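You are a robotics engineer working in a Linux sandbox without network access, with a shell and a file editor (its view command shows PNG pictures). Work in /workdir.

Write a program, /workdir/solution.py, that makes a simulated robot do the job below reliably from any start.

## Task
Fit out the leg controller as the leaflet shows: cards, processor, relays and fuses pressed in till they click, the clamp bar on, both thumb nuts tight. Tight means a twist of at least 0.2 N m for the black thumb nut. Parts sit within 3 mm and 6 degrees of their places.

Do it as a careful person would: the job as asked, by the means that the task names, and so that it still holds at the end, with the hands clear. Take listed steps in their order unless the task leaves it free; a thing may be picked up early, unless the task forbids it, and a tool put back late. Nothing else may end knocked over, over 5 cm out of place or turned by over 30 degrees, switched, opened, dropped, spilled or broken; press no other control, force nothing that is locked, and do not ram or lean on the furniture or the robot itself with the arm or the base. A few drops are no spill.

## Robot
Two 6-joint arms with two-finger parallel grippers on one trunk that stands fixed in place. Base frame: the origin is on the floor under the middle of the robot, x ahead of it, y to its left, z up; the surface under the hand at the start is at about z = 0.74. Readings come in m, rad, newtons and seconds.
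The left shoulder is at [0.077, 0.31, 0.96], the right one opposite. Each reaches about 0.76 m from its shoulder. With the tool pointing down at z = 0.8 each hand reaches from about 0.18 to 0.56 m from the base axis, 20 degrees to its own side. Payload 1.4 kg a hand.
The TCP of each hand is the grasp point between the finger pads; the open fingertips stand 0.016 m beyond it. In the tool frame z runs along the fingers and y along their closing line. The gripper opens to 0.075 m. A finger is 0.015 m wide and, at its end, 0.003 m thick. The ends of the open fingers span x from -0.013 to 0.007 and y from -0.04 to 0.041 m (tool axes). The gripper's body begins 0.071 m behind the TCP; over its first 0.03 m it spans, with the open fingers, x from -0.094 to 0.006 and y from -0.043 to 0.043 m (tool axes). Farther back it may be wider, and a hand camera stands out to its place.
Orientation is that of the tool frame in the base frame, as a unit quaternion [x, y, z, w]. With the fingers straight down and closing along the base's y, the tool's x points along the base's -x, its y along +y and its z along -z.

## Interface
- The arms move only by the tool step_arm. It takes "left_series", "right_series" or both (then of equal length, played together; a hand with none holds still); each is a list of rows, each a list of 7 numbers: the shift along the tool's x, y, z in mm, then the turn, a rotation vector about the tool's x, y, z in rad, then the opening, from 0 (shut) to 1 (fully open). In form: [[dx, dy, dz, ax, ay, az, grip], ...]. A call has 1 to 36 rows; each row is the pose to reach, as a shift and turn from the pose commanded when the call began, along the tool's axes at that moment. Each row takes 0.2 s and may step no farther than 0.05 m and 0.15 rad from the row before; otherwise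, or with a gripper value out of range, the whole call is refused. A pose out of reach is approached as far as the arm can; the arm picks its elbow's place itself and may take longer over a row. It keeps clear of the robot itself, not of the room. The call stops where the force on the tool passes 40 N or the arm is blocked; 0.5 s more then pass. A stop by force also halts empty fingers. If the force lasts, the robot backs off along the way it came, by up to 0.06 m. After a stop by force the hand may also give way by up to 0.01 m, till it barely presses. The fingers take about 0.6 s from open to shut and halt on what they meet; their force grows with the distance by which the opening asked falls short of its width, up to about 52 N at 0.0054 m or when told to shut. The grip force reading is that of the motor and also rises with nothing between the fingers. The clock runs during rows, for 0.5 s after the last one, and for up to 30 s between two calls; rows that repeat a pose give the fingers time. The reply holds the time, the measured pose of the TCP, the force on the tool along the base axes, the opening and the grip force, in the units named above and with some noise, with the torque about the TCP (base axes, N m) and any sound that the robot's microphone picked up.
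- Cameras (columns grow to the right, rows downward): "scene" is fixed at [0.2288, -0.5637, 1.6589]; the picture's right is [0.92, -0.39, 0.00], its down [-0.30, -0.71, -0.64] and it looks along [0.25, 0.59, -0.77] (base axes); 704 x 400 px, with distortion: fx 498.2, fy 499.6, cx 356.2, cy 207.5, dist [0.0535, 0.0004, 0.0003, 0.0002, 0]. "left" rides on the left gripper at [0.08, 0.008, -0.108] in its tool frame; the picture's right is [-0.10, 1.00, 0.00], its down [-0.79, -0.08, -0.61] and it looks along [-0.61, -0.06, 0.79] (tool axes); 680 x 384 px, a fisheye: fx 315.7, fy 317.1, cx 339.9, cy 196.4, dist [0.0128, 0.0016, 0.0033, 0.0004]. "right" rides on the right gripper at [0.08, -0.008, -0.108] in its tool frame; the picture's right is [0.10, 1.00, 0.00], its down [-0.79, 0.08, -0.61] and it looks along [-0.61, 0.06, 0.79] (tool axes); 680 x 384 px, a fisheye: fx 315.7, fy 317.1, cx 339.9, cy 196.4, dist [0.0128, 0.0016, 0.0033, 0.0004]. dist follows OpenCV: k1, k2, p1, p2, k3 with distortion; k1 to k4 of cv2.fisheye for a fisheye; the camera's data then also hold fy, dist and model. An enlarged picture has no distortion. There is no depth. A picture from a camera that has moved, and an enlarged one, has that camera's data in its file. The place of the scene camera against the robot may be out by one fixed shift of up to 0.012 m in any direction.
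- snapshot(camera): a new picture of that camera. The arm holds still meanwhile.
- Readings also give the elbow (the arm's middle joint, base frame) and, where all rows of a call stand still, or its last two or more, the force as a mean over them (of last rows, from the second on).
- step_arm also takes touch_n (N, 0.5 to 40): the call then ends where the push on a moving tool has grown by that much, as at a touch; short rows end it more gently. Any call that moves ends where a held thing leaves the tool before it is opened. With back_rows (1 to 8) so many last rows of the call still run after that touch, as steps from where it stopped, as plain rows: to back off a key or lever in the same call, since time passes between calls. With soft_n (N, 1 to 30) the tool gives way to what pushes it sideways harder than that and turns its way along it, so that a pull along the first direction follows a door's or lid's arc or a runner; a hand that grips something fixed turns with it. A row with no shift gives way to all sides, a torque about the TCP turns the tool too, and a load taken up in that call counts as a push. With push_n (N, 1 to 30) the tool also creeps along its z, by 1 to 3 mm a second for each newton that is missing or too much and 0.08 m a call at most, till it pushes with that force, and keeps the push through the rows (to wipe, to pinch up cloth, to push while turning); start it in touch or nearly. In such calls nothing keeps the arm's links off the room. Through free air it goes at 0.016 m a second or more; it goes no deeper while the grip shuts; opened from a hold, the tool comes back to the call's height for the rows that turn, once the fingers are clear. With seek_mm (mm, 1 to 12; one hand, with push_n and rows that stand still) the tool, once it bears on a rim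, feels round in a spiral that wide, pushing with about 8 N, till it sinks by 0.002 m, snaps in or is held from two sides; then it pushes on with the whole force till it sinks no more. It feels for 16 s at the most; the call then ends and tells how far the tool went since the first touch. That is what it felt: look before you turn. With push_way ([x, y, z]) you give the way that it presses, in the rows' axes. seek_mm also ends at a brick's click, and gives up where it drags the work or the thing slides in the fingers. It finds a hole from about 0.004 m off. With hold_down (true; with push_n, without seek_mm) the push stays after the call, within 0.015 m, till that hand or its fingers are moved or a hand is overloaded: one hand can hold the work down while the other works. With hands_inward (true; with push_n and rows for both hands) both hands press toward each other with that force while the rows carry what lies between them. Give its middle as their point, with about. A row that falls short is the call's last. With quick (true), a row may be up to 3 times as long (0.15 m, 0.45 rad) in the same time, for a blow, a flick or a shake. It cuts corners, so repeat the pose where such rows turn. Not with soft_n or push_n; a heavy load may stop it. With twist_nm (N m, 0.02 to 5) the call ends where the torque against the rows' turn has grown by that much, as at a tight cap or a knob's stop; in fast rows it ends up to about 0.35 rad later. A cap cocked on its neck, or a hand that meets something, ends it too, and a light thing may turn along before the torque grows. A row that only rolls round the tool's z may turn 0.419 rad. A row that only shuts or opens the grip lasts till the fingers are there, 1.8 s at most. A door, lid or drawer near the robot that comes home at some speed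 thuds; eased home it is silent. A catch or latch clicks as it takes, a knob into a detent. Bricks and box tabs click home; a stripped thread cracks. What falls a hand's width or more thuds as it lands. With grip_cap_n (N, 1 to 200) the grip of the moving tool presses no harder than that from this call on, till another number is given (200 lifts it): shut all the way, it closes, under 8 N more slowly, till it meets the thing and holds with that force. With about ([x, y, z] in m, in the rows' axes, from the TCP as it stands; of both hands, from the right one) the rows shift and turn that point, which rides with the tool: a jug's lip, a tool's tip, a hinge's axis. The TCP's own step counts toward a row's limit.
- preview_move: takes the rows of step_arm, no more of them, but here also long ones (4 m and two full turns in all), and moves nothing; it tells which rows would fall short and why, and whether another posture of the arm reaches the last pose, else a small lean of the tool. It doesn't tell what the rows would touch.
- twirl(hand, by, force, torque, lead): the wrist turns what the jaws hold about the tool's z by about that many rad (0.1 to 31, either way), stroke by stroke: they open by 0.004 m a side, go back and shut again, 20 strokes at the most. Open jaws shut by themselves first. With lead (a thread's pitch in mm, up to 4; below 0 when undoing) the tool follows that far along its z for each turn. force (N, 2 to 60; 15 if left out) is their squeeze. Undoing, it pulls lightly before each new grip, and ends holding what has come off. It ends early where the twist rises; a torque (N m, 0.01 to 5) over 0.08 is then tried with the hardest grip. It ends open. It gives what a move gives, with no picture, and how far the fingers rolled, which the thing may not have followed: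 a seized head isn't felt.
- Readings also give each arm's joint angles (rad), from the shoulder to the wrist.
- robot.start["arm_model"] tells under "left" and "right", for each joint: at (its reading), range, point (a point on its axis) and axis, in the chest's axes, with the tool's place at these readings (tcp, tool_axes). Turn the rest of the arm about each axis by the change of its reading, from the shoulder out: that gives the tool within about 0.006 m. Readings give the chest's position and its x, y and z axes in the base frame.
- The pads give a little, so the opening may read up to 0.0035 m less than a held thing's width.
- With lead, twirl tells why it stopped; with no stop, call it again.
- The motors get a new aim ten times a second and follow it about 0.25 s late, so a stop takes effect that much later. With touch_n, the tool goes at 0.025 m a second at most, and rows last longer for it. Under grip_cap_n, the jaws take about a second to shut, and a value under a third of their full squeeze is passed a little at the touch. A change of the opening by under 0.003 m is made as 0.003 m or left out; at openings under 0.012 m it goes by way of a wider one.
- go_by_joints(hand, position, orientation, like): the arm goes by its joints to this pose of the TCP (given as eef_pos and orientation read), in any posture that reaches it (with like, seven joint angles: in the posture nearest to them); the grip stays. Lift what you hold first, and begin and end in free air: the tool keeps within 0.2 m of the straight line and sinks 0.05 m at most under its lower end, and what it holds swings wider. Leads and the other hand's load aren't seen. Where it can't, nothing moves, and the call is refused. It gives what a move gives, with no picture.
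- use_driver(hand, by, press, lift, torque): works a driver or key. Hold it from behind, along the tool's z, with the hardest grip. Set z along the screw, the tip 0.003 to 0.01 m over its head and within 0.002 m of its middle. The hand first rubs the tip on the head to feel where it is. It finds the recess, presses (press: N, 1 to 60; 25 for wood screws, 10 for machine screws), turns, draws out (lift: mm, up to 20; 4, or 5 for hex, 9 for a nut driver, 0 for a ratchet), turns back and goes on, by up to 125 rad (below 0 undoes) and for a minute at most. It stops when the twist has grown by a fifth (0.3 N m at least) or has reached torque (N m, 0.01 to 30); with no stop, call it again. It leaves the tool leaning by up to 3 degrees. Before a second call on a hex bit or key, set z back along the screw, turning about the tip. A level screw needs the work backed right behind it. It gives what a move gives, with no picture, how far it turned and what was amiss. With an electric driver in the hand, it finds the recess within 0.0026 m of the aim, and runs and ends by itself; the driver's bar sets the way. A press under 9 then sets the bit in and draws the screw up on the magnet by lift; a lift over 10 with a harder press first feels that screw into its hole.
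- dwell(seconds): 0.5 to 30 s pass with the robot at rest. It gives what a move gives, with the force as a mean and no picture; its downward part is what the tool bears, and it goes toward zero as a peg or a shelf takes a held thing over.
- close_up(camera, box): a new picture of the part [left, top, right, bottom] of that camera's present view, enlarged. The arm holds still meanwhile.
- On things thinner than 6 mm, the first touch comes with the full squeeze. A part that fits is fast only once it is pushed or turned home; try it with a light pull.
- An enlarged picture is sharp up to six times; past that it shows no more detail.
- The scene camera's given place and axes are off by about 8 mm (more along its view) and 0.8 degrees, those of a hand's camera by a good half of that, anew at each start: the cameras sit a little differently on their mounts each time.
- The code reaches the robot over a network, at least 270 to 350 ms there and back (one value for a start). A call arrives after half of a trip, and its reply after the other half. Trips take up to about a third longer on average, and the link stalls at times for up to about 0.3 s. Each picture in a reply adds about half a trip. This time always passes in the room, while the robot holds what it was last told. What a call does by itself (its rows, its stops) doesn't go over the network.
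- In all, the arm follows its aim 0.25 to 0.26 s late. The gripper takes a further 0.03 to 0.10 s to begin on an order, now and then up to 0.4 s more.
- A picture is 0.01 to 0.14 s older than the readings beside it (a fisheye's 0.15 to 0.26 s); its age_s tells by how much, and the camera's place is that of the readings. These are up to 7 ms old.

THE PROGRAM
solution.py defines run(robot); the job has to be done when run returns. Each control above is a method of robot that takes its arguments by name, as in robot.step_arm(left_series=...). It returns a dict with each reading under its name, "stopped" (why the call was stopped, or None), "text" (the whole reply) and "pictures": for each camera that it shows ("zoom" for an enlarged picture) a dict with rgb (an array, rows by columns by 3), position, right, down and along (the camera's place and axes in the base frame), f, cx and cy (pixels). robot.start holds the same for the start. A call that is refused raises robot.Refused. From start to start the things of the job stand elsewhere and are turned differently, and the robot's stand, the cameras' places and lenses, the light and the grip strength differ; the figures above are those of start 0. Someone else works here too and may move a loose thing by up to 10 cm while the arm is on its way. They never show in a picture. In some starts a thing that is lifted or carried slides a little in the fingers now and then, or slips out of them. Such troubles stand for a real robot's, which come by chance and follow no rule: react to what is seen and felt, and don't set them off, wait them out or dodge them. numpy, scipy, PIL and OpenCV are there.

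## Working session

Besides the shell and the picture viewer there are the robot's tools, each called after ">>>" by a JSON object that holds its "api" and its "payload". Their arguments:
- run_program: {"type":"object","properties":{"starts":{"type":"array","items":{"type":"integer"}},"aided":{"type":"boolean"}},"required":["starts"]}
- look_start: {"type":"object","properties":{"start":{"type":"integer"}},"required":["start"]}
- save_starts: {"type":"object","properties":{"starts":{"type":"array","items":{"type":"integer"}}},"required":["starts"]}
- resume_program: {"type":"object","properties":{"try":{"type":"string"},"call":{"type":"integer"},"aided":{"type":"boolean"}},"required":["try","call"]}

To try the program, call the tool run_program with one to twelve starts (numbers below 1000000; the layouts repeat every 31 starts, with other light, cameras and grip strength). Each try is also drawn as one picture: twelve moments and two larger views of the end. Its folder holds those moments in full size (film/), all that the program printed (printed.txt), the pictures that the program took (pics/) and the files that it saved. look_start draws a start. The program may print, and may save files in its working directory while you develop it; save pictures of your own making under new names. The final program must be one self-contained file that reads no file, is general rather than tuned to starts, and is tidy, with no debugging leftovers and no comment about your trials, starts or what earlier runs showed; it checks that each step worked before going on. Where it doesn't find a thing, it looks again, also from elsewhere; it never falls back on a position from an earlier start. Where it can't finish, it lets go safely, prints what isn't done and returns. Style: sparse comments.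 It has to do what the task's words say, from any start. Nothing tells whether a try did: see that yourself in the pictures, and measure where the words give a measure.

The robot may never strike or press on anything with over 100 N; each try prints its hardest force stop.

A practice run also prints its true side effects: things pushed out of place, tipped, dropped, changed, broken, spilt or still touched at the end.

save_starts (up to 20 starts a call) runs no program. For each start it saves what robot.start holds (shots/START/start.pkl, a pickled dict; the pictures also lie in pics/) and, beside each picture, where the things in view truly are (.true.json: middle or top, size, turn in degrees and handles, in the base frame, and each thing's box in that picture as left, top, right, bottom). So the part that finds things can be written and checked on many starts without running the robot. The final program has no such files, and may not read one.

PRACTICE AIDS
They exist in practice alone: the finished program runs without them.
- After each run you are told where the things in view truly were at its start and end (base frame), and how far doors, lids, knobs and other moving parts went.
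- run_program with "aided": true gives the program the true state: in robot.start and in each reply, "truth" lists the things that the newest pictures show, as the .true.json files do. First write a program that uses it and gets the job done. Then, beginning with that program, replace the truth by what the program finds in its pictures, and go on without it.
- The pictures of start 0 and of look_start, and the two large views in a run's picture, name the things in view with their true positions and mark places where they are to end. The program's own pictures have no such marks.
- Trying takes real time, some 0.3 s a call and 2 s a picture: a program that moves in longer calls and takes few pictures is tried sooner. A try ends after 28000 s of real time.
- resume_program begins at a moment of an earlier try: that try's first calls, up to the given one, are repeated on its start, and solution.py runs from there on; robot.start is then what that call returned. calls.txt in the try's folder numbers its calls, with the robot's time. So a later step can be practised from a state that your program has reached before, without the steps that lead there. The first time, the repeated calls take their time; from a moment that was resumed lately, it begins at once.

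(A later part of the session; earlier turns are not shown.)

View /workdir/tmp/a.png

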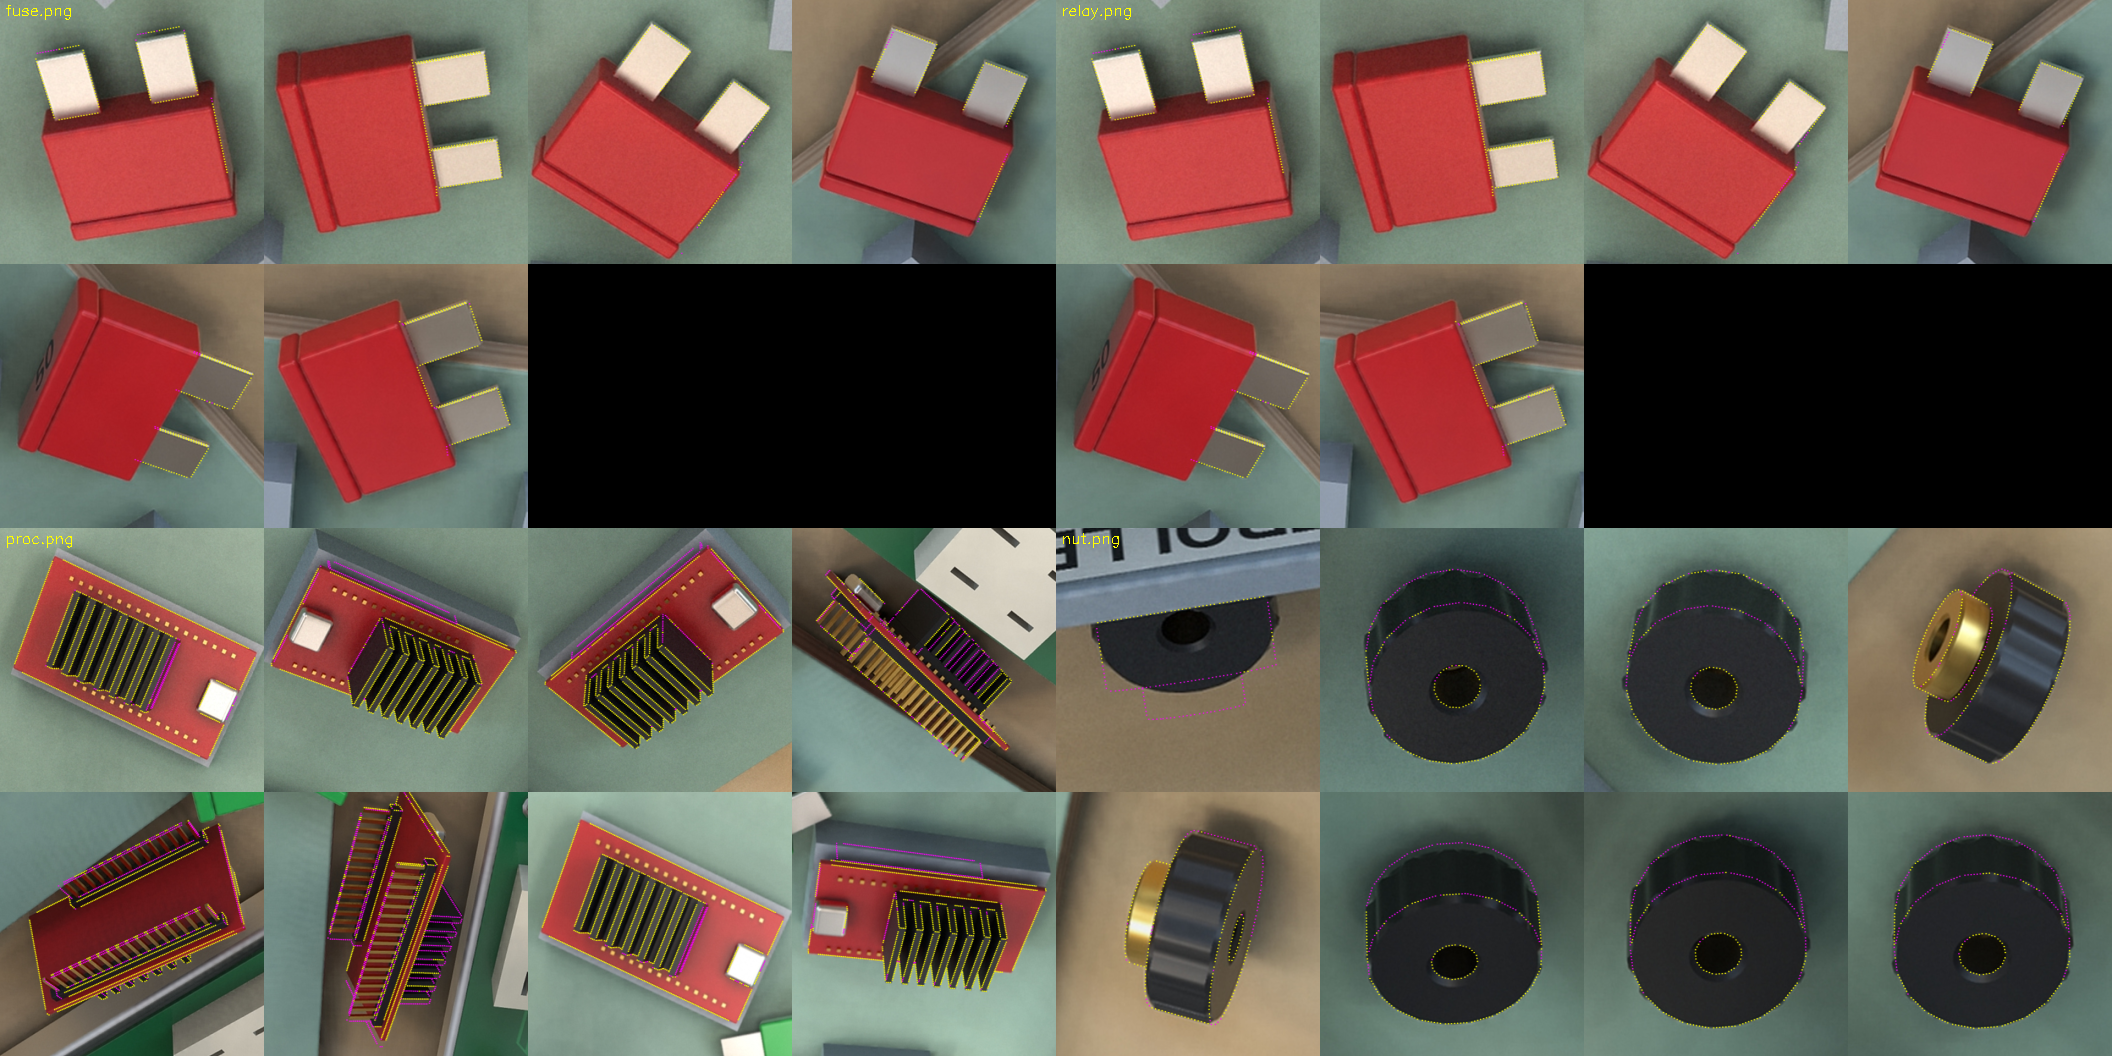

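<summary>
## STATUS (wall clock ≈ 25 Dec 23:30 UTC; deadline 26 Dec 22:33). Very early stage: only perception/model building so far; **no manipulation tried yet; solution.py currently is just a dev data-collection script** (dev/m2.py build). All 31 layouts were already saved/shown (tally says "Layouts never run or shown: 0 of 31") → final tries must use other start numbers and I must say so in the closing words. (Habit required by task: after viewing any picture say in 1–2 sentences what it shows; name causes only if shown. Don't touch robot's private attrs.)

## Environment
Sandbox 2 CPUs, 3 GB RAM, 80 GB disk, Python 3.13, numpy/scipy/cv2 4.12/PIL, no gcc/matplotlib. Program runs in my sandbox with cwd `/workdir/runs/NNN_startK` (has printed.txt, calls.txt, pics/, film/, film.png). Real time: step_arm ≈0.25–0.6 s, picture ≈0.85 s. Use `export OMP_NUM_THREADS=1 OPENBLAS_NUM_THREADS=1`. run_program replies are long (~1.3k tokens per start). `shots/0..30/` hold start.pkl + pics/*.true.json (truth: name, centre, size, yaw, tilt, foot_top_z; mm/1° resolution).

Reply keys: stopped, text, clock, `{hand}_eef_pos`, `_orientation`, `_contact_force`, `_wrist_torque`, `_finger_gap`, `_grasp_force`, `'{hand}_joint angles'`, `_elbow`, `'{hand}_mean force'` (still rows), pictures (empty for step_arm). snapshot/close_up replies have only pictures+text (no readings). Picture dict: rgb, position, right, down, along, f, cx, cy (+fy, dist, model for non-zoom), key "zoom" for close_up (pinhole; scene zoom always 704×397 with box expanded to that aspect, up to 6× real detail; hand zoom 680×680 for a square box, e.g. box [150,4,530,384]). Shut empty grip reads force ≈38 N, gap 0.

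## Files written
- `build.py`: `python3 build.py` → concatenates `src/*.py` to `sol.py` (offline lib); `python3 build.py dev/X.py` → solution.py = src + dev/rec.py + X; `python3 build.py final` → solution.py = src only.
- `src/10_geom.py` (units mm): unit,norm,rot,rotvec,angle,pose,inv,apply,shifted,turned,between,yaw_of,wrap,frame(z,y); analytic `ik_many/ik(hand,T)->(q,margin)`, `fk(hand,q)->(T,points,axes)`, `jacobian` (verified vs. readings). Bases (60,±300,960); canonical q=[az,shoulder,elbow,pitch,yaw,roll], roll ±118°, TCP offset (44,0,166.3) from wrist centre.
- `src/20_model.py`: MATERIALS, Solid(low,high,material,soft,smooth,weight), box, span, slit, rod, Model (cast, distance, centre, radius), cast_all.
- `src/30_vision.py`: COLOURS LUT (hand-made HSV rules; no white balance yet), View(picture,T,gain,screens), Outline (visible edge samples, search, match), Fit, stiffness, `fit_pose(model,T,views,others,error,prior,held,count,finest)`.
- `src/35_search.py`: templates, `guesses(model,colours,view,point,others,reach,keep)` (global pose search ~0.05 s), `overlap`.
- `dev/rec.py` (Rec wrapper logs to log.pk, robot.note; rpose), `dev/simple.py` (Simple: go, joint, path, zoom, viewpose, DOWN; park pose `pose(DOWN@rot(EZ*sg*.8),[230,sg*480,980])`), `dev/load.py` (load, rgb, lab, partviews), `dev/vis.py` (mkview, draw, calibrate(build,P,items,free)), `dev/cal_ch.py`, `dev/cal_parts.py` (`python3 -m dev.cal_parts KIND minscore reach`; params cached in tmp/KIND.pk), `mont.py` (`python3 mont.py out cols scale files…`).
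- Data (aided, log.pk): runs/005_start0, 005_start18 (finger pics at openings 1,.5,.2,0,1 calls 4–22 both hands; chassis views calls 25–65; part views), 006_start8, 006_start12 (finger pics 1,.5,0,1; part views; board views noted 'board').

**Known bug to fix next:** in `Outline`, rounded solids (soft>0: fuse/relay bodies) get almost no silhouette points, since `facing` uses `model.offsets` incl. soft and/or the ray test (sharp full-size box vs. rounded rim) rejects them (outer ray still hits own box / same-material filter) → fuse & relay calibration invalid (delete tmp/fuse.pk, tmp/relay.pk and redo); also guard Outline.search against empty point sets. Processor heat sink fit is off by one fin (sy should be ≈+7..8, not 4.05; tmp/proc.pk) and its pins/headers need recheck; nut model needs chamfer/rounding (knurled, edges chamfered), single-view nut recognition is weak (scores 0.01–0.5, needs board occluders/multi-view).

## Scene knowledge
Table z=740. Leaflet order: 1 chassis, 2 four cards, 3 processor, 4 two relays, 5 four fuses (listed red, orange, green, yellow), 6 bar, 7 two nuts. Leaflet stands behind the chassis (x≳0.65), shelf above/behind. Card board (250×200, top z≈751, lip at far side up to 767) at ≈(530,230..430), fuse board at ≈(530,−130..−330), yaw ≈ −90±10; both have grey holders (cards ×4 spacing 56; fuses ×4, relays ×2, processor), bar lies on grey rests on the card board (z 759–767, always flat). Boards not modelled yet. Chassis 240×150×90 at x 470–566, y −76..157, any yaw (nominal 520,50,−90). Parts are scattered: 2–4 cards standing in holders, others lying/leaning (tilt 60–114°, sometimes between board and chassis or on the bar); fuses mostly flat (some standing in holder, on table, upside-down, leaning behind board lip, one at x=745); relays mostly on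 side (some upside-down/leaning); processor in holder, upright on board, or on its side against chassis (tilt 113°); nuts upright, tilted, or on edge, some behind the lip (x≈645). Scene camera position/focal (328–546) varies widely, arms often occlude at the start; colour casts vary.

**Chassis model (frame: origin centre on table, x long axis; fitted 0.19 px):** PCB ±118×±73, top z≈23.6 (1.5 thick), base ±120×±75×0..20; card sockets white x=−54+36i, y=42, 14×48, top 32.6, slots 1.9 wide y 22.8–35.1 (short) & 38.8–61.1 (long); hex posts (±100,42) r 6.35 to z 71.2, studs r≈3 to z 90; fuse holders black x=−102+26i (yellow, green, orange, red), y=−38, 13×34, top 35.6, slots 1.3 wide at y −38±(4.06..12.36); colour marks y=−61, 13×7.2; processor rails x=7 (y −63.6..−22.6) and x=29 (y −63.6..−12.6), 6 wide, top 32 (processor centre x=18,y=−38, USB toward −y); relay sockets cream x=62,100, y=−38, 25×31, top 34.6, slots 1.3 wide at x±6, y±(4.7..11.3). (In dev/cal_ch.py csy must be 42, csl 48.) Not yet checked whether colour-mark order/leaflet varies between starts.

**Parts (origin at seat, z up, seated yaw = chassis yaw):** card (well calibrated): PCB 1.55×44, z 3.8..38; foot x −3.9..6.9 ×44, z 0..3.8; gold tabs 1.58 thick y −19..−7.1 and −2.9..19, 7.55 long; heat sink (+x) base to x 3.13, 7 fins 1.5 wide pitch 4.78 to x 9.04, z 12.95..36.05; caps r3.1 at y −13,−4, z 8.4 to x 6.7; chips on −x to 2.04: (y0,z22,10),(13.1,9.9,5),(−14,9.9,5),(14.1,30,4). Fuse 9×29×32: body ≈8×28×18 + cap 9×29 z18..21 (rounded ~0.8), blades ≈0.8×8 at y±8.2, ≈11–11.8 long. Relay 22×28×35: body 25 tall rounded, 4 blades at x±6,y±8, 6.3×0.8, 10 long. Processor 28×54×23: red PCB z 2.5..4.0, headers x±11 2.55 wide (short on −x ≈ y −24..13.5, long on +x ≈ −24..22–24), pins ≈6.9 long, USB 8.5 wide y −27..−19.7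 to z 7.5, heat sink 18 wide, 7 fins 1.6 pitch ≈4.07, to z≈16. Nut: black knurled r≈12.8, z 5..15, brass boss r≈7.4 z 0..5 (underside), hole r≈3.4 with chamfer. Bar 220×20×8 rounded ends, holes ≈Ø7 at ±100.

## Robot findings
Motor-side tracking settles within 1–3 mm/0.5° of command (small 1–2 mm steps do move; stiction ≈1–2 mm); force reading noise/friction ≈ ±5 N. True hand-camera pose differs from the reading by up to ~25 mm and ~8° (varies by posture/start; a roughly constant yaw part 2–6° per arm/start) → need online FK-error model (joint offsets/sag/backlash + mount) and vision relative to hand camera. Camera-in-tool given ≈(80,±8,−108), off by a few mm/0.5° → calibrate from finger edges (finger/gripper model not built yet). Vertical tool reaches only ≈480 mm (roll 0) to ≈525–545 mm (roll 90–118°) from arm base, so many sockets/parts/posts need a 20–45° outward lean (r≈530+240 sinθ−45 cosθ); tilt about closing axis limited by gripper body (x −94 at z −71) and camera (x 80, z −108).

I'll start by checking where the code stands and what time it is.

```bash
cd /workdir && ls && ls src dev tmp runs && wc -l src/*.py dev/*.py && cat src/10_geom.py src/20_model.py
```

```text
build.py
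dev
mont.py
pics
runs
shots
sol.py
solution.py
src
start0
tmp
dev:
ba0.py
cal_ch.py
cal_parts.py
load.py
m1.py
m2.py
rec.py
simple.py
vis.py

runs:
003_start0
004_start0
005_start0
005_start18
006_start12
006_start8

src:
10_geom.py
20_model.py
30_vision.py
35_search.py

tmp:
005_start0_0.png
005_start0_1.png
005_start0_2.png
005_start0_3.png
005_start0_4.png
005_start0_5.png
005_start0_6.png
005_start0_7.png
005_start0_8.png
005_start0_9.png
005_start18_0.png
005_start18_1.png
005_start18_2.png
005_start18_3.png
005_start18_4.png
005_start18_5.png
005_start18_6.png
005_start18_7.png
005_start18_8.png
005_start18_9.png
a.png
card.pk
ch.pk
fuse.pk
fuse.png
nut.pk
nut.png
o.txt
proc.pk
proc.png
relay.png
sc0.png
sc16.png
sc24.png
sc8.png
  140 src/10_geom.py
  118 src/20_model.py
  228 src/30_vision.py
   91 src/35_search.py
   34 dev/ba0.py
   42 dev/cal_ch.py
   69 dev/cal_parts.py
   25 dev/load.py
   80 dev/m1.py
   80 dev/m2.py
   28 dev/rec.py
   50 dev/simple.py
   56 dev/vis.py
 1041 total
import itertools
import math

import cv2
import numpy as np
from scipy.spatial.transform import Rotation

# Lengths are in mm throughout; poses are 4 x 4 matrices.

DEG = math.pi / 180
EX, EY, EZ = np.eye(3)


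def unit(v):
    v = np.asarray(v, float)
    return v / (np.linalg.norm(v, axis=-1, keepdims=True) + 1e-12)


def norm(v):
    return float(np.linalg.norm(v))


def rot(w):
    return cv2.Rodrigues(np.asarray(w, float))[0]


def rotvec(R):
    return Rotation.from_matrix(R).as_rotvec()


def angle(Ra, Rb):
    return math.acos(max(-1.0, min(1.0, (float((Ra * Rb).sum()) - 1) / 2)))


def pose(R=None, p=(0, 0, 0)):
    T = np.eye(4)
    if R is not None:
        T[:3, :3] = R
    T[:3, 3] = p
    return T


def inv(T):
    return pose(T[:3, :3].T, -T[:3, :3].T @ T[:3, 3])


def apply(T, pts):
    return np.asarray(pts, float) @ T[:3, :3].T + T[:3, 3]


def shifted(T, d):
    return pose(T[:3, :3], T[:3, 3] + d)


def turned(T, w, about):
    R = rot(w)
    return pose(R @ T[:3, :3], R @ (T[:3, 3] - about) + about)


def between(A, B, s):
    w = rotvec(A[:3, :3].T @ B[:3, :3])
    return pose(A[:3, :3] @ rot(w * s), A[:3, 3] + (B[:3, 3] - A[:3, 3]) * s)


def yaw_of(T):
    return math.atan2(T[1, 0], T[0, 0])


def wrap(a):
    return (a + math.pi) % (2 * math.pi) - math.pi


def frame(z, y):
    z = unit(z)
    y = unit(y - z * np.dot(y, z))
    return np.column_stack([np.cross(y, z), y, z])


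# ---------------------------------------------------------------- kinematics

ARM_BASE = {'left': np.array([60., 300., 960.]), 'right': np.array([60., -300., 960.])}
SHOULDER, UPPER, FORE, ELBOW_BEND, WRIST = 20.0, 264.0, 252.3, 0.2402, 74.0
TCP_IN_WRIST = np.array([44.0, 0.0, 166.3])
Q_LOW = np.array([-2.4, -1.536, 0.035, -1.536, -1.536, -2.059])
Q_HIGH = np.array([2.4, 2.059, 2.75, 1.536, 1.536, 2.059])


def ik_many(hand, R, p):
    """Joint angles for n tool poses, and how far (rad) each stays from the arm's limits."""
    W = p - R @ TCP_IN_WRIST - ARM_BASE[hand]
    az = np.arctan2(W[:, 1], W[:, 0])
    c, s = np.cos(az), np.sin(az)
    x, z = R[:, :, 0], R[:, :, 2]
    zr, zn = z[:, 0] * c + z[:, 1] * s, z[:, 1] * c - z[:, 0] * s
    pitch = np.arctan2(zr, z[:, 2]) % (2 * math.pi)
    pitch = np.where(pitch > 5.5, pitch - 2 * math.pi, pitch)
    sp, cp = np.sin(pitch), np.cos(pitch)
    x0 = np.column_stack([cp * c, cp * s, -sp])
    roll = np.arctan2((np.cross(x0, x) * z).sum(1), (x0 * x).sum(1))
    r = np.hypot(W[:, 0], W[:, 1]) - WRIST * sp - SHOULDER
    h = W[:, 2] - WRIST * cp
    d = np.hypot(r, h)
    bend = np.arccos(np.clip((d * d - UPPER ** 2 - FORE ** 2) / (2 * UPPER * FORE), -1, 1))
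    q2 = np.arctan2(r, h) - np.arctan2(FORE * np.sin(bend), UPPER + FORE * np.cos(bend))
    q3 = bend + ELBOW_BEND
    q = np.column_stack([az, q2, q3, pitch - q2 - q3, np.arcsin(np.clip(zn, -1, 1)), roll])
    margin = np.minimum(q - Q_LOW, Q_HIGH - q).min(1)
    return q, np.minimum(margin, (UPPER + FORE - d - 4) / 80)


def ik(hand, T):
    q, margin = ik_many(hand, T[None, :3, :3], T[None, :3, 3])
    return q[0], float(margin[0])


def fk(hand, q):
    """The tool's pose, and each joint's point and axis."""
    radial = np.array([math.cos(q[0]), math.sin(q[0]), 0])
    side = np.array([-radial[1], radial[0], 0])

    def along(a):
        return radial * math.sin(a) + EZ * math.cos(a)

    shoulder = ARM_BASE[hand] + SHOULDER * radial
    elbow = shoulder + UPPER * along(q[1])
    wrist = elbow + FORE * along(q[1] + q[2] - ELBOW_BEND)
    d = along(q[1] + q[2] + q[3])
    centre = wrist + WRIST * d
    z = d * math.cos(q[4]) + side * math.sin(q[4])
    x0 = along(q[1] + q[2] + q[3] + math.pi / 2)
    y0 = side * math.cos(q[4]) - d * math.sin(q[4])
    c, s = math.cos(q[5]), math.sin(q[5])
    R = np.column_stack([x0 * c + y0 * s, y0 * c - x0 * s, z])
    points = np.array([ARM_BASE[hand], shoulder, elbow, wrist, centre, centre])
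    return pose(R, centre + R @ TCP_IN_WRIST), points, np.array([EZ, side, side, side, -x0, z])


def jacobian(hand, q):
    T, points, axes = fk(hand, q)
    return np.vstack([np.cross(axes, T[:3, 3] - points).T, axes.T])
# ---------------------------------------------------------------- solid models

MATERIALS = ['purple', 'red', 'orange', 'yellow', 'green', 'blue', 'gold', 'metal', 'black',
             'white', 'cream', 'pcb', 'mat', 'grey', 'slot', 'brass', 'finger']
MAT = {name: i for i, name in enumerate(MATERIALS)}
NOTHING = len(MATERIALS)


class Solid:
    """A convex body between two polygons; `soft` is the radius its edges are rounded by."""

    def __init__(self, low, high, material, soft=0.0, smooth=False, weight=1.0):
        n = len(low)
        self.verts = np.vstack([low, high]).astype(float)
        self.material, self.soft, self.weight = MAT[material], soft, weight
        i = np.arange(n)
        j = (i + 1) % n
        v = self.verts
        normals = unit(np.vstack([np.cross(v[j + n] - v[i], v[i + n] - v[j]),
                                  np.cross(v[i] - v[0], v[j] - v[0]).sum(0),
                                  np.cross(v[i + n] - v[n], v[j + n] - v[n]).sum(0)]))
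        on = np.vstack([(v[i] + v[j] + v[i + n] + v[j + n]) / 4, v[:n].mean(0), v[n:].mean(0)])
        self.normals = normals * np.sign((normals * (on - v.mean(0))).sum(1))[:, None]
        self.offsets = (self.normals * on).sum(1) + soft
        self.edges = np.vstack([np.c_[i, j, i, i * 0 + n], np.c_[i + n, j + n, i, i * 0 + n + 1],
                                np.c_[j, j + n, i, j]])
        self.sharp = np.r_[np.full(2 * n, soft == 0), np.full(n, soft == 0 and not smooth)]


def box(x, y, z, material, soft=0.0, weight=1.0):
    (x0, x1), (y0, y1), (z0, z1) = [(min(a) + soft, max(a) - soft) for a in (x, y, z)]
    ring = [(x0, y0), (x1, y0), (x1, y1), (x0, y1)]
    return Solid([(*c, z0) for c in ring], [(*c, z1) for c in ring], material, soft, weight=weight)


def span(middle, width):
    return middle - width / 2, middle + width / 2


def slit(x, y, z, weight=1.0):
    return box(x, y, (z - 0.02, z + 0.02), 'slot', weight=weight)


def rod(centre, radius, ends, material, axis=2, sides=16, phase=0.0, weight=1.0):
    a = phase + np.arange(sides) * 2 * math.pi / sides
    smooth = sides > 8
    ring = np.array(centre) + radius * (1 + smooth * 3.3 / sides ** 2) * np.c_[np.cos(a), np.sin(a)]
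    low, high = [np.insert(ring, axis, e, axis=1) for e in ends]
    return Solid(low, high, material, smooth=smooth, weight=weight)


class Model:
    def __init__(self, solids):
        self.solids = solids
        first_vert = np.cumsum([0] + [len(s.verts) for s in solids])
        self.first_face = np.cumsum([0] + [len(s.normals) for s in solids])[:-1]
        self.verts = np.vstack([s.verts for s in solids])
        self.normals = np.vstack([s.normals for s in solids])
        self.offsets = np.concatenate([s.offsets for s in solids])
        self.edges = np.vstack([s.edges + [v, v, f, f]
                                for s, v, f in zip(solids, first_vert, self.first_face)])
        self.sharp = np.concatenate([s.sharp for s in solids])
        self.owner = np.concatenate([np.full(len(s.edges), i) for i, s in enumerate(solids)])
        self.material = np.array([s.material for s in solids])
        self.soft = np.array([s.soft for s in solids])
        self.weight = np.array([s.weight for s in solids])
        self.low = np.array([s.verts.min(0) - s.soft for s in solids])
        self.high = np.array([s.verts.max(0) + s.soft for s in solids])
        self.odd = [i for i, s in enumerate(solids)
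                    if len(s.normals) != 6 or np.abs(s.normals).max(1).min() < 0.99999]
        self.centre = (self.low.min(0) + self.high.max(0)) / 2
        self.radius = norm(self.high.max(0) - self.centre)

    def cast(self, origin, rays):
        """Depth and solid index of the first hit of each ray (inf and -1 for a miss)."""
        depth, index = np.full(len(rays), np.inf), np.full(len(rays), -1)
        to = self.centre - origin
        near = np.flatnonzero(to @ to - (rays @ to) ** 2 / (rays * rays).sum(1) < self.radius ** 2)
        if not len(near):
            return depth, index
        d = rays[near]
        over = (1 / np.where(np.abs(d) < 1e-9, 1e-9, d)).astype(np.float32)
        enter, leave = np.float32(0), np.float32(1e9)
        for k in range(3):
            a = over[:, k, None] * (self.low[:, k] - origin[k]).astype(np.float32)
            b = over[:, k, None] * (self.high[:, k] - origin[k]).astype(np.float32)
            enter, leave = np.maximum(enter, np.minimum(a, b)), np.minimum(leave, np.maximum(a, b))
        enter[enter > leave] = np.inf
        for i in self.odd:
            some = np.flatnonzero(enter[:, i] < np.inf)
            if len(some):
                s = self.solids[i]
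                slope = d[some] @ s.normals.T + 1e-12
                t = (s.offsets - s.normals @ origin) / slope
                first = np.where(slope < 0, t, 0).max(1)
                enter[some, i] = np.where(first <= np.where(slope > 0, t, 1e9).min(1), first, np.inf)
        best = enter.argmin(1)
        depth[near] = enter[np.arange(len(near)), best]
        index[near] = np.where(depth[near] < np.inf, best, -1)
        return depth, index

    def distance(self, pts):
        """A lower bound of the distance from each point to the model; negative inside."""
        out = pts @ self.normals.T - self.offsets
        return np.maximum.reduceat(out, self.first_face, axis=1).min(1)


def cast_all(things, origin, rays):
    """First hits among (model, pose) pairs: depth, material, thing and solid."""
    n = len(rays)
    depth, material = np.full(n, np.inf), np.full(n, NOTHING)
    thing, solid = np.full(n, -1), np.full(n, -1)
    for k, (model, T) in enumerate(things):
        d, i = model.cast((origin - T[:3, 3]) @ T[:3, :3], rays @ T[:3, :3])
        nearer = d < depth
        depth[nearer], material[nearer] = d[nearer], model.material[i[nearer]]
        thing[nearer], solid[nearer] = k, i[nearer]
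    return depth, material, thing, solid
```

```bash
cd /workdir && cat src/30_vision.py src/35_search.py
```

```text
# ---------------------------------------------------------------- pictures and pose fitting

def step(x, a, b):
    return np.clip((x - a) / (b - a), 0, 1)


def colour_table():
    """How well each of 32^3 white-balanced colours suits each material."""
    g = np.arange(32, dtype=np.float32) * 8 + 4
    rgb = np.stack(np.meshgrid(g, g, g, indexing='ij'), -1).reshape(1, -1, 3)
    h, s, v = cv2.cvtColor(rgb, cv2.COLOR_RGB2HSV)[0].T

    def hue(lo, hi, fade=8):
        return step(np.abs((h - (lo + hi) / 2 + 180) % 360 - 180), (hi - lo) / 2 + fade, (hi - lo) / 2)

    lit = step(v, 14, 30)
    dull = np.maximum(step(s, 0.5, 0.35), step(v, 45, 25))
    fits = dict(
        purple=hue(255, 305) * step(s, 0.2, 0.35) * lit,
        red=hue(340, 367, 6) * step(s, 0.35, 0.5) * lit,
        orange=hue(15, 30, 5) * step(s, 0.58, 0.72) * lit,
        yellow=hue(42, 60, 5) * step(s, 0.55, 0.7) * step(v, 40, 70),
        green=hue(105, 142) * step(s, 0.4, 0.55) * step(v, 25, 45),
        blue=hue(210, 238) * step(s, 0.38, 0.52) * lit,
        gold=hue(28, 60) * step(s, 0.3, 0.5) * lit,
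        metal=step(s, 0.6, 0.4),
        black=step(v, 115, 75) * dull,
        white=step(s, 0.35, 0.2) * step(v, 50, 100),
        cream=step(s, 0.4, 0.25) * step(v, 50, 100),
        pcb=hue(115, 170, 12) * step(s, 0.15, 0.35),
        mat=hue(95, 180, 20) * step(s, 0.05, 0.12) * step(s, 0.55, 0.4),
        grey=np.maximum(hue(185, 250, 20), step(s, 0.15, 0.05)) * step(s, 0.5, 0.36) * step(v, 30, 60),
        slot=step(v, 170, 100),
        brass=hue(25, 110, 15) * step(s, 0.3, 0.5),
        finger=step(v, 130, 90) * dull)
    return np.array([fits[m] for m in MATERIALS] + [np.ones_like(v)], np.float32)


COLOURS = colour_table()
DISTINCT = np.isin(np.arange(NOTHING + 1), [MAT[m] for m in (
    'purple', 'red', 'orange', 'yellow', 'green', 'blue', 'black', 'pcb', 'mat', 'finger')])


def colour_index(rgb):
    q = np.clip(rgb, 0, 255).astype(np.int32) >> 3
    return q[..., 0] << 10 | q[..., 1] << 5 | q[..., 2]


class View:
    """An undistorted picture with its camera's pose T; `screens` are things that ride with it."""

    def __init__(self, picture, T, gain=(1, 1, 1), screens=()):
        self.levels = [picture['rgb'].astype(np.float32) * np.float32(gain)]
        self.f, self.c = picture['f'], np.array([picture['cx'], picture['cy']])
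        self.size = np.array(picture['rgb'].shape[1::-1])
        self.T, self.screens = T, list(screens)

    def level(self, k):
        while len(self.levels) <= k:
            self.levels.append(cv2.pyrDown(self.levels[-1]))
        return self.levels[k]

    def project(self, pts):
        v = (pts - self.T[:3, 3]) @ self.T[:3, :3]
        depth = np.maximum(v[..., 2], 1.0)
        return v[..., :2] / depth[..., None] * self.f + self.c, depth

    def rays(self, uv):
        xy = (uv - self.c) / self.f
        return xy @ self.T[:3, :2].T + self.T[:3, 2]

    def inside(self, uv, margin=0):
        return ((uv >= margin) & (uv <= self.size - 1 - margin)).all(-1)

    def sample(self, uv, k=0):
        m = (uv / 2 ** k).astype(np.float32)
        return cv2.remap(self.level(k), m[..., 0], m[..., 1], cv2.INTER_LINEAR,
                         borderMode=cv2.BORDER_REPLICATE)

    def mask(self, material, k=0):
        return COLOURS[MAT[material]][colour_index(self.level(k))]

    def cast(self, things, uv):
        near = [(m, self.T @ T) for m, T in self.screens]
        return cast_all(list(things) + near, self.T[:3, 3], self.rays(uv))


class Outline:
    """Points on the visible edges of a posed model, with the material on either side."""

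    def __init__(self, view, model, T, others=(), count=300, side=1.2):
        self.view = view
        facing = model.normals @ ((view.T[:3, 3] - T[:3, 3]) @ T[:3, :3]) > model.offsets - 1e-9
        e = model.edges
        fa, fb = facing[e[:, 2]], facing[e[:, 3]]
        uv, depth = view.project(apply(T, model.verts))
        a, b = uv[e[:, 0]], uv[e[:, 1]]
        length = np.linalg.norm(b - a, axis=1)
        shown = ((fa != fb) | (fa & fb & model.sharp)) & (length > 0.5) & (model.weight[model.owner] > 0)
        shown &= (np.minimum(depth[e[:, 0]], depth[e[:, 1]]) > 15)
        shown &= (np.maximum(a, b) > 0).all(1) & (np.minimum(a, b) < view.size).all(1)
        ends = np.cumsum(np.where(shown, np.minimum(length, view.size.max()), 0))
        at = np.arange(0.5, ends[-1], max(3.0, ends[-1] / (2 * count)))
        k = np.searchsorted(ends, at)
        t = 0.04 + 0.92 * (ends[k] - at) / np.minimum(length[k], view.size.max())
        pts = model.verts[e[k, 0]] * t[:, None] + model.verts[e[k, 1]] * (1 - t[:, None])
        p, z = view.project(apply(T, pts))
        keep = view.inside(p, 4)
        k, t, pts, p, z = k[keep], t[keep], pts[keep], p[keep], z[keep]
        own = model.owner[k]
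        normal = ((b - a) / (length[:, None] + 1e-9))[k, ::-1] * [1, -1]
        middle = view.project(apply(T, (model.low + model.high) / 2))[0]
        normal *= np.where(((p - middle[own]) * normal).sum(1) < 0, -1, 1)[:, None]
        rim = model.soft[own] * view.f / z
        p = p + normal * rim[:, None]
        n = len(p)
        d, material, thing, solid = view.cast([(model, T)] + list(others),
                                              np.vstack([p - side * normal, p + side * normal]))
        slack = 0.5 + 2 * model.soft[own] + 4 * side * z / view.f
        crease = (fa & fb)[k]
        keep = (thing[:n] == 0) & (solid[:n] == own) & (d[n:] > z - slack)
        keep &= ~crease | ((thing[n:] == 0) & (solid[n:] == own))
        same = material[:n] == material[n:]
        keep &= ~(same & ~crease & (d[n:] < z + slack))
        self.edge, self.t, self.pts, self.normal, self.rim = k[keep], t[keep], pts[keep], normal[keep], rim[keep]
        self.inner, self.outer = material[:n][keep], material[n:][keep]
        self.weight = (model.weight[own] * np.where(same, 0.35, 1.0))[keep]

    def place(self, T):
        uv, depth = self.view.project(apply(T, self.pts))
        return uv + self.normal * self.rim[:, None], depth

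    def search(self, T, k, reach):
        """Find the strongest fitting edges across each point, at pyramid level k."""
        uv = self.place(T)[0]
        s = np.arange(-reach - 3, reach + 4) * 2.0 ** k
        line = uv[:, None] + self.normal[:, None] * s[None, :, None]
        across = self.normal[:, None, ::-1] * [1, -1] * 2.0 ** k
        c = sum(self.view.sample(line + across * a, k) for a in (-1.2, 0, 1.2)) / 3
        index = colour_index(c)
        inner = COLOURS[self.inner[:, None], index]
        outer = np.where(((self.outer == NOTHING) & DISTINCT[self.inner])[:, None], 1 - 0.9 * inner,
                         COLOURS[self.outer[:, None], index])
        d = c[:, 2:] - c[:, :-2]
        grey = d.mean(2, keepdims=True)
        g = np.sqrt(grey[..., 0] ** 2 + 2 * ((d - grey) ** 2).mean(2))
        dark = (self.outer == MAT['slot']) * 1.0 - (self.inner == MAT['slot'])
        mid, before, after = g[:, 2:-2], g[:, 1:-3], g[:, 3:-1]
        contrast = mid / (4 + 0.06 * c[:, 3:-3].mean(2))
        score = contrast ** 2 / (1 + contrast ** 2) * (mid >= before) * (mid > after)
        score *= dark[:, None] * grey[:, 2:-2, 0] <= 0
        score *= 0.03 + 0.97 * np.maximum(inner[:, 1:-5], inner[:, :-6] * 0.7)
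        score *= 0.25 + 0.75 * np.maximum(outer[:, 5:-1], outer[:, 6:] * 0.7)
        shift = s[3:-3] + 2.0 ** k * 0.5 * (after - before) / np.maximum(2 * mid - before - after, 1e-6)
        top = np.argsort(-score * (1 + 0.02 * np.log1p(contrast)), axis=1)[:, :3]
        rows = np.arange(len(uv))[:, None]
        self.score = score[rows, top]
        self.found = (uv * self.normal).sum(1)[:, None] + np.where(self.score > 0, shift[rows, top], 0)

    def match(self, T, sigma):
        """Each point's distance (px) to its likeliest edge, and how well that edge supports it."""
        uv, depth = self.place(T)
        r = self.found - (uv * self.normal).sum(1)[:, None]
        support = self.score * np.exp(-0.5 * (r / sigma) ** 2)
        best = support.argmax(1)
        rows = np.arange(len(r))
        return r[rows, best], support[rows, best], uv, depth

    def gradient(self, uv, depth):
        """Pixels along each normal per mm that the point moves."""
        view = self.view
        g = np.c_[self.normal, -((uv - view.c) / view.f * self.normal).sum(1)]
        return g @ view.T[:3, :3].T * (view.f / depth)[:, None]


class Fit:
    """A fitted pose; `info` is the information on a turn about `centre` and a shift."""

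    def __init__(self, T, centre, quality=0.0, seen=0.0, info=None):
        self.T, self.centre, self.quality, self.seen = T, centre, quality, seen
        self.info = np.zeros((6, 6)) if info is None else info


def stiffness(turn, shift):
    return np.diag(1 / np.r_[np.broadcast_to(turn, 3) * DEG, np.broadcast_to(shift, 3)] ** 2)


def fit_pose(model, T, views, others=(), error=3.0, prior=None, held=None, count=250, finest=0):
    """Align a model with the edges in the views, from a pose that is off by up to `error` mm.

    `prior` is a pose that the result is drawn to with the information matrix `held`.
    """
    prior = T if prior is None else prior
    held = stiffness(15, 15) if held is None else held
    scales = [v.f / v.project(apply(T, model.centre))[1] for v in views]
    while True:
        levels = [int(np.clip(round(math.log2(max(error * s, 1) / 5)), finest, 4)) for s in scales]
        last = error * max(scales) <= 4.5 * 2 ** finest
        outlines = []
        for view, k, s in zip(views, levels, scales):
            o = Outline(view, model, T, others, count if last else count * 2 // 3, 1.2 * 2 ** (0.7 * k))
            if len(o.pts) >= 4:
                reach = int(np.clip(error * s / 2 ** k + 1, 3, 16))
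                o.search(T, k, reach)
                outlines.append((o, k, reach))
        if not outlines:
            return Fit(T, apply(T, model.centre))
        for width in (0.6, 0.45, 0.3, 0.2, 0.2):
            centre = apply(T, model.centre)
            H, g = np.zeros((6, 6)), np.zeros(6)
            for o, k, reach in outlines:
                r, support, uv, depth = o.match(T, max(0.8, width * reach) * 2 ** k)
                push = o.gradient(uv, depth)
                J = np.c_[np.cross(apply(T, o.pts) - centre, push), push]
                w = support * o.weight * min(1.0, 60 / len(r)) / (0.5 * 2 ** k) ** 2
                H += J.T @ (J * w[:, None])
                g += J.T @ (r * w)
            away = np.r_[rotvec(prior[:3, :3] @ T[:3, :3].T), apply(prior, model.centre) - centre]
            d = np.linalg.solve(H + held, g + held @ away)
            T = shifted(turned(T, d[:3], centre), d[3:])
        if last:
            break
        error *= 0.5
    good = seen = 0.0
    for o, k, _ in outlines:
        good += (o.match(T, 1.2 * 2 ** k)[1] * o.weight).sum()
        seen += o.weight.sum()
    return Fit(T, apply(T, model.centre), good / seen, seen, H)
# ---------------------------------------------------------------- recognising a part

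GRID, CELL, STAND_OFF = 36, 2.1, 260.0
_templates = {}


def templates(model, colours):
    """The model's colour masks, and rings round them, as seen from all sides."""
    if model not in _templates:
        g = (np.arange(GRID) - (GRID - 1) / 2) * model.radius / 32 * CELL / STAND_OFF
        rays = np.c_[np.tile(g, GRID), np.repeat(g, GRID), np.ones(GRID * GRID)]
        frames, masks, rings, middles = [], [], [], []
        for i in range(260):
            z, a = 1 - (2 * i + 1) / 260, i * 2.399963
            R = frame([math.sqrt(1 - z * z) * math.cos(a), math.sqrt(1 - z * z) * math.sin(a), z],
                      np.array([0.31, 0.95, 0.02]))
            solid = model.cast(model.centre - STAND_OFF * R[:, 2], rays @ R.T)[1]
            seen = np.where(solid < 0, NOTHING, model.material[solid]).reshape(GRID, GRID)
            layers = [np.float32(seen == MAT[c]) for c in colours]
            whole = cv2.dilate(np.float32(seen != NOTHING), np.ones((7, 7), np.uint8))
            frames.append(R)
            masks.append([cv2.GaussianBlur(m, (3, 3), 0.6).ravel() for m in layers])
            rings.append(cv2.GaussianBlur(whole - layers[0], (3, 3), 0.6).ravel())
            middles.append(layers[0].sum())
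        _templates[model] = np.array(frames), np.array(masks), np.array(rings), np.array(middles)
    return _templates[model]


def guesses(model, colours, view, point, others=(), reach=6.0, keep=10):
    """Rough poses near `point` whose coloured areas best match the picture."""
    frames, masks, rings, areas = templates(model, colours)
    cell = model.radius / 32 * CELL
    eye = view.T[:3, 3]
    far = norm(point - eye)
    R = frame(point - eye, view.T[:3, 1])
    size = int(GRID * 1.42 + 2 * reach / cell) + 2
    g = (np.arange(2 * size) - (2 * size - 1) / 2) * cell / 2
    spots = point + g[None, :, None] * R[:, 0] + g[:, None, None] * R[:, 1]
    uv = view.project(spots)[0]
    level = int(np.clip(math.log2(max(cell / 2 * view.f / far, 1)), 0, 3))
    index = colour_index(view.sample(uv, level))
    open_ = view.inside(uv)
    layers = [cv2.resize(COLOURS[MAT[c]][index] * open_, (size, size), interpolation=cv2.INTER_AREA)
              for c in colours]
    depth = view.cast(others, uv[::2, ::2].reshape(-1, 2))[0].reshape(size, size)
    hidden = (depth < view.project(point)[1] - 4) | ~open_[::2, ::2]
    stack = np.dstack(layers + [np.maximum(layers[0], np.float32(1 - 0.7 * hidden))])
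    steps = np.arange(-round(reach / 3), round(reach / 3) + 1) * 3.0
    placings = [(a, x, y) for a in np.arange(24) * 15 * DEG for x in steps for y in steps
                if math.hypot(x, y) <= reach + 1]
    patches = []
    for a, x, y in placings:
        A = np.array([[math.cos(a), -math.sin(a)], [math.sin(a), math.cos(a)]])
        at = (size - 1) / 2 + np.array([x, y]) / cell - A @ np.full(2, (GRID - 1) / 2)
        patches.append(cv2.warpAffine(stack, np.c_[A, at], (GRID, GRID),
                                      flags=cv2.INTER_LINEAR | cv2.WARP_INVERSE_MAP))
    patches = np.ascontiguousarray(np.array(patches).reshape(len(placings), GRID * GRID, -1).transpose(2, 1, 0))
    hit = masks[:, 0] @ patches[0]
    total = masks[:, 0] @ patches[-1] + rings @ patches[0] + 0.05 * areas.max()
    for k in range(1, len(colours)):
        hit += 0.5 * masks[:, k] @ patches[k]
        total += 0.5 * masks[:, k] @ patches[-1]
    score = hit / total
    out = []
    for flat in np.argsort(-score, axis=None)[:1500]:
        i, j = divmod(flat, len(placings))
        a, x, y = placings[j]
        centre = point + x * R[:, 0] + y * R[:, 1]
        Q = R @ rot(EZ * a) @ frames[i].T
        if all(angle(Q, T[:3, :3]) > 28 * DEG or norm(apply(T, model.centre) - centre) > 10 for T in out):
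            out.append(pose(Q, centre - Q @ model.centre))
            if len(out) == keep:
                break
    return out


def overlap(model, T, colour, view, others=()):
    """How well the model's coloured area covers that colour in the picture, and that area in mm^2."""
    centre = apply(T, model.centre)
    uv, depth = view.project(centre)
    half = (model.radius + 2) * view.f / depth
    g = np.linspace(-half, half, 40)
    spots = uv + np.stack(np.meshgrid(g, g), -1)
    fits = COLOURS[MAT[colour]][colour_index(view.sample(spots))]
    _, material, thing, _ = view.cast([(model, T)] + list(others), spots.reshape(-1, 2))
    material, thing, open_ = material.reshape(40, 40), thing.reshape(40, 40), view.inside(spots)
    mine = (thing == 0) & (material == MAT[colour]) & open_
    ring = cv2.dilate(np.uint8(thing == 0), np.ones((7, 7), np.uint8)) > 0
    ring &= open_ & ~mine & ((thing <= 0) | (material != MAT[colour]))
    area = mine.sum() * (2 * (model.radius + 2) / 39) ** 2
    return float(fits[mine].sum() / (mine.sum() + fits[ring].sum() + 1)), area
```

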